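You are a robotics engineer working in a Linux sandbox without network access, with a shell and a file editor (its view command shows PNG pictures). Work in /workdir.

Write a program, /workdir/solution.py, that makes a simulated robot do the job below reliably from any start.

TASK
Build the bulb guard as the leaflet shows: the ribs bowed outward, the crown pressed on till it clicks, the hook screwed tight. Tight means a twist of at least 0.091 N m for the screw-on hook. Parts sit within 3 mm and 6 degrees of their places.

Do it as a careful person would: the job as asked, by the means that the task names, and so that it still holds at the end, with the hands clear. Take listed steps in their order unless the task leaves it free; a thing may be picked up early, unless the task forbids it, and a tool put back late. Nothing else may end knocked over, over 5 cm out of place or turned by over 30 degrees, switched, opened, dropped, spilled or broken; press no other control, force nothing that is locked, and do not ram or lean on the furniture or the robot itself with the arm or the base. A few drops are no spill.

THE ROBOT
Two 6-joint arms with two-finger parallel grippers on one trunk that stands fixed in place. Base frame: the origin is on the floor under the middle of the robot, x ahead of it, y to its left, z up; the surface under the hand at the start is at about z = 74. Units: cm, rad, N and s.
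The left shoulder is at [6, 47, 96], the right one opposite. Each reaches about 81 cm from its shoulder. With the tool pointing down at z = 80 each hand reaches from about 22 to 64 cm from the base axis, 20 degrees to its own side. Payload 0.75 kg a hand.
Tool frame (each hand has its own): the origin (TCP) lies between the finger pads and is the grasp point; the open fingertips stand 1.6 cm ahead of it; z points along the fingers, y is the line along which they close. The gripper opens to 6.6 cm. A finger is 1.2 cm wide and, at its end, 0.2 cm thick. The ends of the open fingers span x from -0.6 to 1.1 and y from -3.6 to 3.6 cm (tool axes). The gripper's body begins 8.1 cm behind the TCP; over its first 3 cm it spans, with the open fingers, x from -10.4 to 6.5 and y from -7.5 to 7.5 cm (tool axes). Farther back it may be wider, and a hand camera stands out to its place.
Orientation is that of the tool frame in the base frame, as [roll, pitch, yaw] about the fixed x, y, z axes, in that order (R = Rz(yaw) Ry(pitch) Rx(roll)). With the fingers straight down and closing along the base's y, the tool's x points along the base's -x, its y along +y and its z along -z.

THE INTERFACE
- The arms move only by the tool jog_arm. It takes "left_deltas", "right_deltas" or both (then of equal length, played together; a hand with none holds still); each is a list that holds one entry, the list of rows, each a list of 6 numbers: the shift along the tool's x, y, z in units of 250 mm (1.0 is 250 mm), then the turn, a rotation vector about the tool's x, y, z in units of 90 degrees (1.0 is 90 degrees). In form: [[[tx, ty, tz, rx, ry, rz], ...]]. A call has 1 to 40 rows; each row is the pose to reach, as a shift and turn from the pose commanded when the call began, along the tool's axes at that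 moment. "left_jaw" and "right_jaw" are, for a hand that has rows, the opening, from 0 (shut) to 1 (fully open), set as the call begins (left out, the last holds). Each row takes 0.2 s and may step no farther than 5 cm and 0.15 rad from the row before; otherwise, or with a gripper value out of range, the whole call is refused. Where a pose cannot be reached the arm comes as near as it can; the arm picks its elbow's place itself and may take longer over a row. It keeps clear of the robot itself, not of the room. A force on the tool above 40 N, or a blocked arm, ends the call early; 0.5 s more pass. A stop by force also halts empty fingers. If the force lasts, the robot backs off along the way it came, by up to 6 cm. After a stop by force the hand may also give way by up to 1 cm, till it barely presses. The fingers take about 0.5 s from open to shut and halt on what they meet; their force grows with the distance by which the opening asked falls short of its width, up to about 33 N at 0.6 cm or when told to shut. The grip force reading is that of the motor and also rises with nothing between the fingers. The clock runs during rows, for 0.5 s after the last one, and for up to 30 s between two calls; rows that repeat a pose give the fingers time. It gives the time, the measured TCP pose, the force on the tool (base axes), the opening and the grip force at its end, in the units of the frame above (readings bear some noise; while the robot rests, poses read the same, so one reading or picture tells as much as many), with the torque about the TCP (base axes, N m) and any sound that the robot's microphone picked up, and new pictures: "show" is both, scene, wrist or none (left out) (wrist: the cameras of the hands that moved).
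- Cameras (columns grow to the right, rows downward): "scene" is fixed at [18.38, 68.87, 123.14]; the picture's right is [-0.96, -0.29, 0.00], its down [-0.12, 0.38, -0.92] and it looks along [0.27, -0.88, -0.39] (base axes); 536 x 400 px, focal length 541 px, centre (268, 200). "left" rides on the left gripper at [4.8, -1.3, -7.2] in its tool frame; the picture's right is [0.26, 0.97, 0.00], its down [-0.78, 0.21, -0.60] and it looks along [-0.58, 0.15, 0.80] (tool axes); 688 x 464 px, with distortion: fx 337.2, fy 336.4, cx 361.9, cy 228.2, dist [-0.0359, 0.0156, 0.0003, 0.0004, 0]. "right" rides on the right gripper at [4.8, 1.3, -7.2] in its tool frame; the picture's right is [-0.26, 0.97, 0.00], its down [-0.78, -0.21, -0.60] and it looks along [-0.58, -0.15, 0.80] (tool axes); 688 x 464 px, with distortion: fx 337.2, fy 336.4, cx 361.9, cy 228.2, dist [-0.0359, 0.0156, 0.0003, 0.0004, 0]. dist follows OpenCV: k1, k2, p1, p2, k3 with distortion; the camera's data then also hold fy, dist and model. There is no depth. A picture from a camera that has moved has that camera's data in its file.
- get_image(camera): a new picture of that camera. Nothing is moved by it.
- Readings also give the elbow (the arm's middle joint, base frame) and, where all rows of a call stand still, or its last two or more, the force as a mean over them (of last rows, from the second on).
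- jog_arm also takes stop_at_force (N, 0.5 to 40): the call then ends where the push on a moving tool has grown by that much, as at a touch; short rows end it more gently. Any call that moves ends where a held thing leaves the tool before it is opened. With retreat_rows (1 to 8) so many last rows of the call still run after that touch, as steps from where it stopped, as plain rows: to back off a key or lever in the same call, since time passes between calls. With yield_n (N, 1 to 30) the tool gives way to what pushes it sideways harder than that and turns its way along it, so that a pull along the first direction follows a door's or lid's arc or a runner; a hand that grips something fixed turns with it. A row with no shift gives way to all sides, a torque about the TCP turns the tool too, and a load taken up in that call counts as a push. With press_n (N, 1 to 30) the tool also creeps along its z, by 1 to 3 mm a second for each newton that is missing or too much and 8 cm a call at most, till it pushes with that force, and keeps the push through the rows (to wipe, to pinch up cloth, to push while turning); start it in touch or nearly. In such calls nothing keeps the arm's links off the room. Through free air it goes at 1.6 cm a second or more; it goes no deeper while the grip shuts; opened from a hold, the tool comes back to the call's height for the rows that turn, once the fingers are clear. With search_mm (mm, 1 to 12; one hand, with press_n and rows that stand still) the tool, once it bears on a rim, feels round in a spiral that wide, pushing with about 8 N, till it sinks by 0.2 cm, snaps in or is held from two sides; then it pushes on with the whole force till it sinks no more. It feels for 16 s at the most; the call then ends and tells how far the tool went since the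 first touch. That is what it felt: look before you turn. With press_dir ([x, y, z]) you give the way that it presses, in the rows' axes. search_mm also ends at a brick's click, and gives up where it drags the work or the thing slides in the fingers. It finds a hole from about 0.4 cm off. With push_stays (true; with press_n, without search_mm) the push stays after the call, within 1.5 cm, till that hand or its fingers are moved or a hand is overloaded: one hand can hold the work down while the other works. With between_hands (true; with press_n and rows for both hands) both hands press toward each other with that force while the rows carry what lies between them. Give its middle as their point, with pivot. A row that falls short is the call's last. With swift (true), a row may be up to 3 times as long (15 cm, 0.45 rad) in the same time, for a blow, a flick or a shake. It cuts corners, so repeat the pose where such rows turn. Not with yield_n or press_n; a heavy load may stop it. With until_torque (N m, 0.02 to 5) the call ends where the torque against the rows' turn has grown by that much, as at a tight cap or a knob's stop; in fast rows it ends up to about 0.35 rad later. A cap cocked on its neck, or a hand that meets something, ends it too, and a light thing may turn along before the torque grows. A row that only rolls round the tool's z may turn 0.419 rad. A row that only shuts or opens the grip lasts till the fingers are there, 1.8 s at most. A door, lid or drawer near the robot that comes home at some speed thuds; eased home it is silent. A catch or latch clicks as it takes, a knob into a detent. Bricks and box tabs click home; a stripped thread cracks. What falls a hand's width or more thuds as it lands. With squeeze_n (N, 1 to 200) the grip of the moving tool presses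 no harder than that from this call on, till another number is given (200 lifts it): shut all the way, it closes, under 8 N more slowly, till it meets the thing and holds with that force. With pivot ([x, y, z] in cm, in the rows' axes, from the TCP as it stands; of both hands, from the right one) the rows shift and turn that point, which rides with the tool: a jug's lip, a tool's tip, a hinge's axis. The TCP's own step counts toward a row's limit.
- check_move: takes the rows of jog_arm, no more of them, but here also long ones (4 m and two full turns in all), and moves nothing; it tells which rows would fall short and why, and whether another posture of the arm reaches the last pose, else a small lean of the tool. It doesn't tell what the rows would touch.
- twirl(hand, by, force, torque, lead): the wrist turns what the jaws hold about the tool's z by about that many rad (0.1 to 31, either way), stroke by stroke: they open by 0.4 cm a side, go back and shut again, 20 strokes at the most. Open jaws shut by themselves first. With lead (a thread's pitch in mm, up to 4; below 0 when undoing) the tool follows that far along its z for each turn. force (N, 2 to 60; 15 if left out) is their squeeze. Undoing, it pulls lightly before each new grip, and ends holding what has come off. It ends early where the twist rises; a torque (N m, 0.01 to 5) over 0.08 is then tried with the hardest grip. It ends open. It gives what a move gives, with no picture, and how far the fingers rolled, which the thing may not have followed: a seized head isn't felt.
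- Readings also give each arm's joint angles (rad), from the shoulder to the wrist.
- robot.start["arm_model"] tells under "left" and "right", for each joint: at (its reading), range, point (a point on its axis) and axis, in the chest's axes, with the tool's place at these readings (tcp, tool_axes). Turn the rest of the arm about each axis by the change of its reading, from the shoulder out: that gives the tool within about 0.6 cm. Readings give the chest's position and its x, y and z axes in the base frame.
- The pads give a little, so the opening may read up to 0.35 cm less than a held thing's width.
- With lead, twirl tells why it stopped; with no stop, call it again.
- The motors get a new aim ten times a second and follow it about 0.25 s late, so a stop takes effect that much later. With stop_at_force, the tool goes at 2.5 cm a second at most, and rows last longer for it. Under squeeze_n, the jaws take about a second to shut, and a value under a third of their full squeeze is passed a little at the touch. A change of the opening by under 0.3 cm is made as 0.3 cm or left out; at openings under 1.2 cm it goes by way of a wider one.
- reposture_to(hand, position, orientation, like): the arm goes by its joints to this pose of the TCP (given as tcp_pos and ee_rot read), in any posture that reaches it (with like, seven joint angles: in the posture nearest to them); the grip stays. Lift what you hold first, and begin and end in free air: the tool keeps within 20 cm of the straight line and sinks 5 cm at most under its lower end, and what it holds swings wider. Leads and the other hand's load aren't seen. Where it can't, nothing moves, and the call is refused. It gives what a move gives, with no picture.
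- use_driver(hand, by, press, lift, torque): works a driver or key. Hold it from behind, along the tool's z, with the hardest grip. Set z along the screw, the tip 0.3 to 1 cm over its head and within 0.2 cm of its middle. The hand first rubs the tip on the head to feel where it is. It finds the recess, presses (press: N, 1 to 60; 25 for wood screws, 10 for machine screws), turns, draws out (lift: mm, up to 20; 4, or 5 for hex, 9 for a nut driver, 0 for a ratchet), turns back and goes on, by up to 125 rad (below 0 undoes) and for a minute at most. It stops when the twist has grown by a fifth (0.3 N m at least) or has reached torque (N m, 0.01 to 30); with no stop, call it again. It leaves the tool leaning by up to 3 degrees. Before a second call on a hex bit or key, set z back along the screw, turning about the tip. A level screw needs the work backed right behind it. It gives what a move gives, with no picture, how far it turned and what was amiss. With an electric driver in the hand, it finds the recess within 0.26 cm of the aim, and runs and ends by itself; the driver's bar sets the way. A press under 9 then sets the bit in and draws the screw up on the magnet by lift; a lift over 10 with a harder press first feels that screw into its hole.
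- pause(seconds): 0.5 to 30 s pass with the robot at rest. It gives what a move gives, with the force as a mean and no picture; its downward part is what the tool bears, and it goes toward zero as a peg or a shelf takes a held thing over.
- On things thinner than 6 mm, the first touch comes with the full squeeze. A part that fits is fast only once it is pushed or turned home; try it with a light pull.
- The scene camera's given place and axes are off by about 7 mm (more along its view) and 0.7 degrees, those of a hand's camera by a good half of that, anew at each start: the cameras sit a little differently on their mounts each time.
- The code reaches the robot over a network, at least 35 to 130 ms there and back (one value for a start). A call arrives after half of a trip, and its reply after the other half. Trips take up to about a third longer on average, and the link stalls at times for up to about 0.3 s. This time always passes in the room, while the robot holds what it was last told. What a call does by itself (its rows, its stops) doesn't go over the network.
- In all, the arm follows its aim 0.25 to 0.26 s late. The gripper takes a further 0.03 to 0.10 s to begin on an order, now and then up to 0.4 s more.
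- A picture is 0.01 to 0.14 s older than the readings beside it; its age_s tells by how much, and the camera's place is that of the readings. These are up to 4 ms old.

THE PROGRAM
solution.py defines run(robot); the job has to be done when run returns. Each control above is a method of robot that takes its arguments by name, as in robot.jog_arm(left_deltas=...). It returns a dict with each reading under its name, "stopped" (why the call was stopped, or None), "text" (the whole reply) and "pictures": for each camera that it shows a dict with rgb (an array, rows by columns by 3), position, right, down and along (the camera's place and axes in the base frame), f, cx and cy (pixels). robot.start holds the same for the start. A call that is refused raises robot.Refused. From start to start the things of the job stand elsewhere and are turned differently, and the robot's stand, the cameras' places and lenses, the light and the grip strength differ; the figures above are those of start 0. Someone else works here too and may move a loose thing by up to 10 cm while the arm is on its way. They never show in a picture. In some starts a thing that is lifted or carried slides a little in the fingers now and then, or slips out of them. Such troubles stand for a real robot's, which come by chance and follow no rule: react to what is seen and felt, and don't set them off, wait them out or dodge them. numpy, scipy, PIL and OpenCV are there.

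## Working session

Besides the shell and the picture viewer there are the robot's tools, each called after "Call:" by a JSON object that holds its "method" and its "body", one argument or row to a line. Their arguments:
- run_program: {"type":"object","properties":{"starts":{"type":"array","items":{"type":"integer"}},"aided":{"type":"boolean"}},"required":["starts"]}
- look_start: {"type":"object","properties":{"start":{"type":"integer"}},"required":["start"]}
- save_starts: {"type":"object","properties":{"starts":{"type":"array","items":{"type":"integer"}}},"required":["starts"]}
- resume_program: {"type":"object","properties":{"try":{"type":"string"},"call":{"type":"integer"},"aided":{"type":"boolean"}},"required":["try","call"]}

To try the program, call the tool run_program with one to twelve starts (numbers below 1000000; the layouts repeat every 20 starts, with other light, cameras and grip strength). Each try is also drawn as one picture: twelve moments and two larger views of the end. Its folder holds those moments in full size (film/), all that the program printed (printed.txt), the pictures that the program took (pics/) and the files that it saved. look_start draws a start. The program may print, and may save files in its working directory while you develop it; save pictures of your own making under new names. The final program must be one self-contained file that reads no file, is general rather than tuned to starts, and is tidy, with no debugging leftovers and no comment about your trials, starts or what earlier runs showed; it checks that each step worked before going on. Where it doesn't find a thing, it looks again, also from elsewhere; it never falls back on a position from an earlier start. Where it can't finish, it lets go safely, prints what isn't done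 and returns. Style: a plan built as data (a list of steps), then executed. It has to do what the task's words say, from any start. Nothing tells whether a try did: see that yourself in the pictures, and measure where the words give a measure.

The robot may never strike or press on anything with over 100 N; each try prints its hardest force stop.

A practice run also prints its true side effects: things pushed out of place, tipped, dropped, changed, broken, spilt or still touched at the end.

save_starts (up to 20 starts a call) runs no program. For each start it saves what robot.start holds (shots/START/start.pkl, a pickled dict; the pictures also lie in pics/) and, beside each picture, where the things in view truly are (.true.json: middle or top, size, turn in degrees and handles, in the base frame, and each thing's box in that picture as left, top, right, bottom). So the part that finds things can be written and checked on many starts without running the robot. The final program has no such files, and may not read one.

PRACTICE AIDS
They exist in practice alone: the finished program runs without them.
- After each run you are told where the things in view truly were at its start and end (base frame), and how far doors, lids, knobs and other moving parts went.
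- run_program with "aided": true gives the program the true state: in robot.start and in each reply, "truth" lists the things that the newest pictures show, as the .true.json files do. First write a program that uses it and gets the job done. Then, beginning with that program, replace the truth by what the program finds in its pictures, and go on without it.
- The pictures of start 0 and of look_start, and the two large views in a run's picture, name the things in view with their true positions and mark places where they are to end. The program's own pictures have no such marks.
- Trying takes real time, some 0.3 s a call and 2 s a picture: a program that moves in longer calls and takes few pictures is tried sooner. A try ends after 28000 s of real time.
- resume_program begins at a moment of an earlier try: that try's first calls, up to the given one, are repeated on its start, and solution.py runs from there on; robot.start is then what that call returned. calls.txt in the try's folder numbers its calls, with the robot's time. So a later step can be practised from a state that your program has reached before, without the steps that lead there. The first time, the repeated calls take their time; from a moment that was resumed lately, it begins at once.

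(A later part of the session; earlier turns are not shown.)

View /workdir/runs/075_start265/film.png

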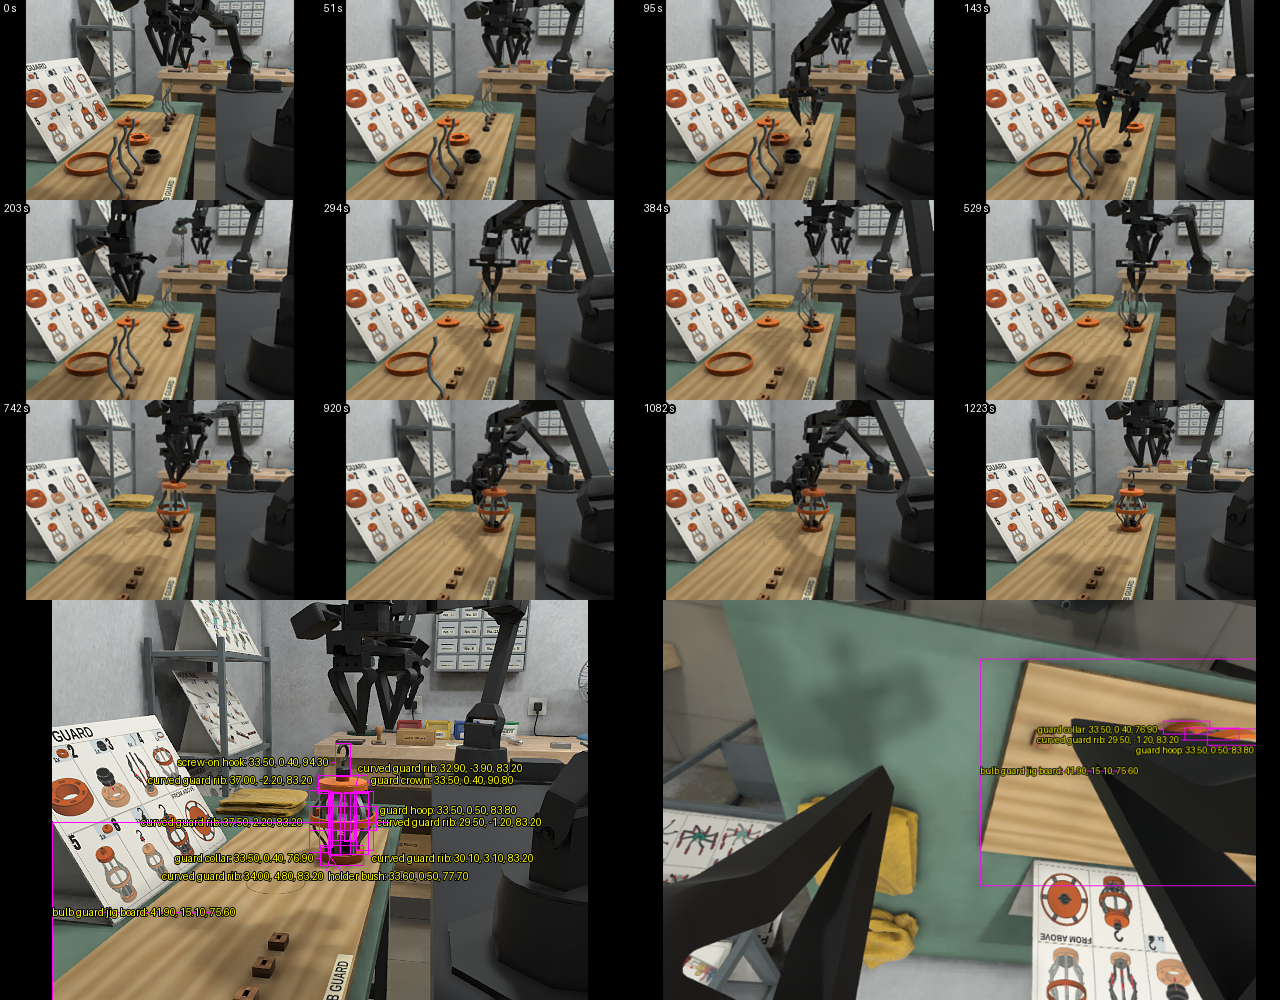

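View /workdir/runs/074_start254/film.png

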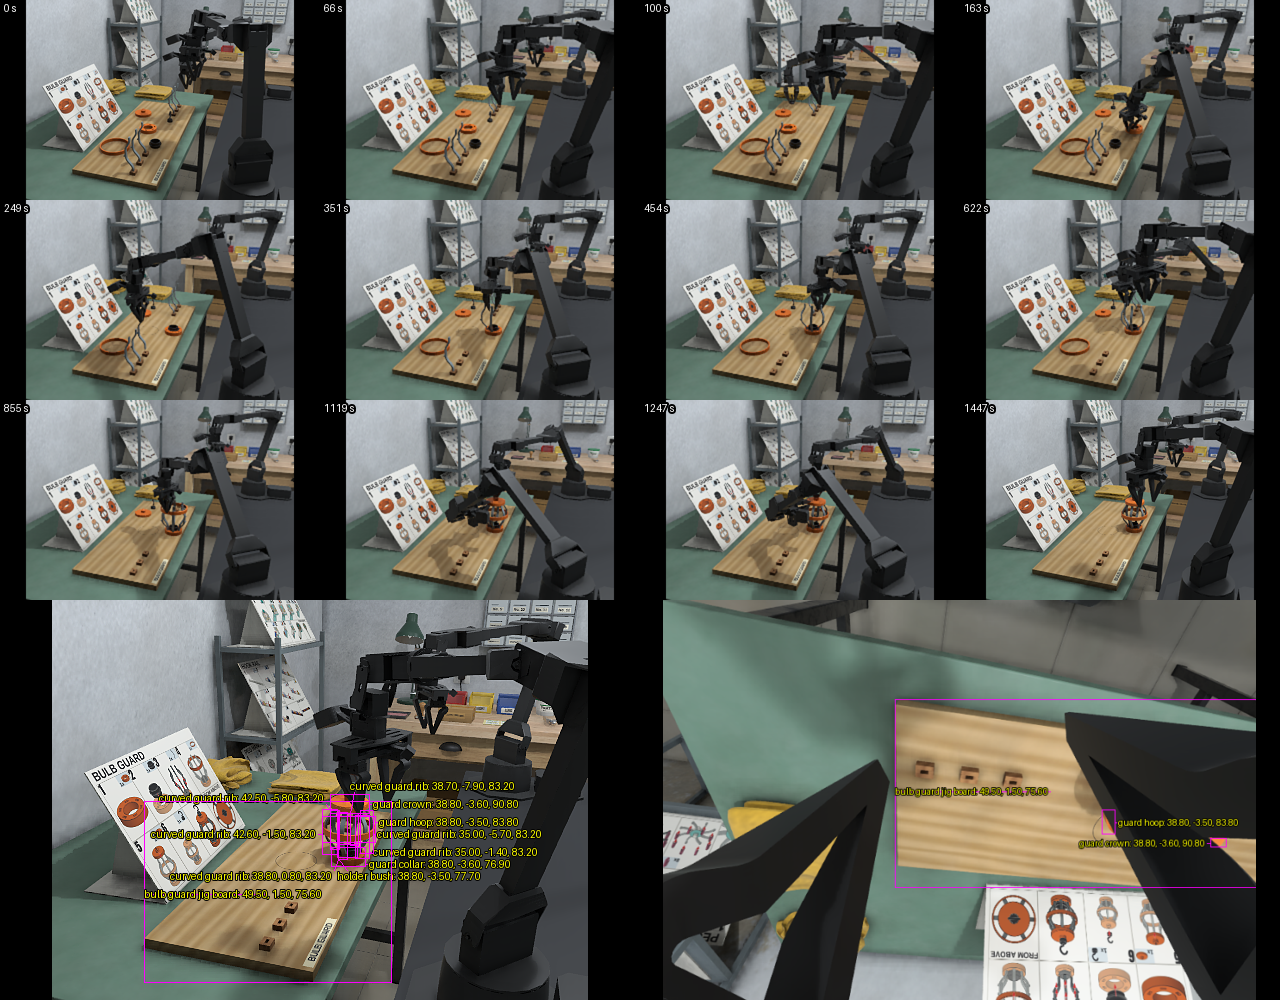

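View /workdir/runs/075_start266/film.png

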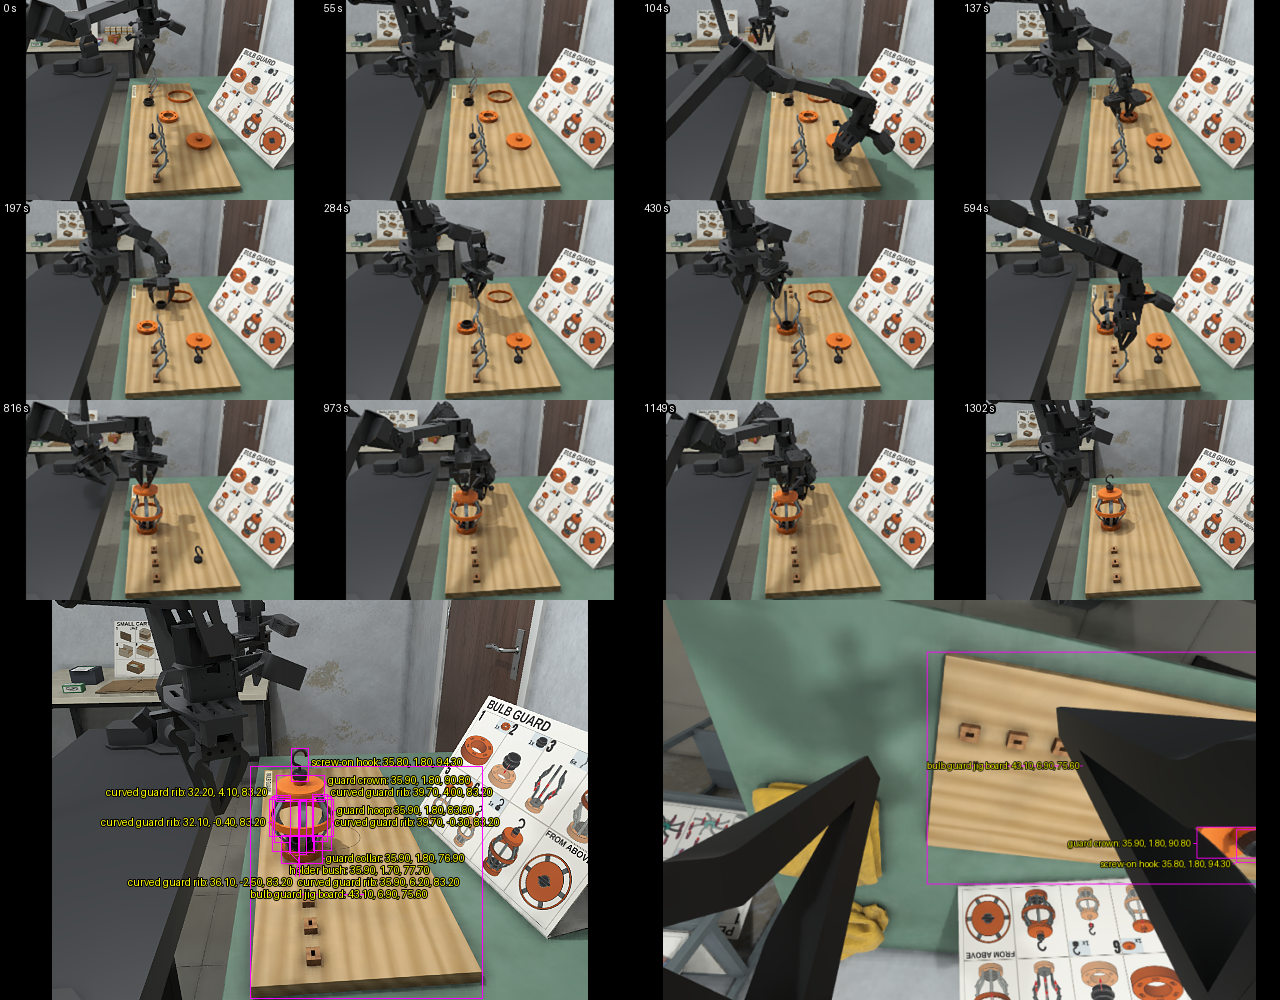

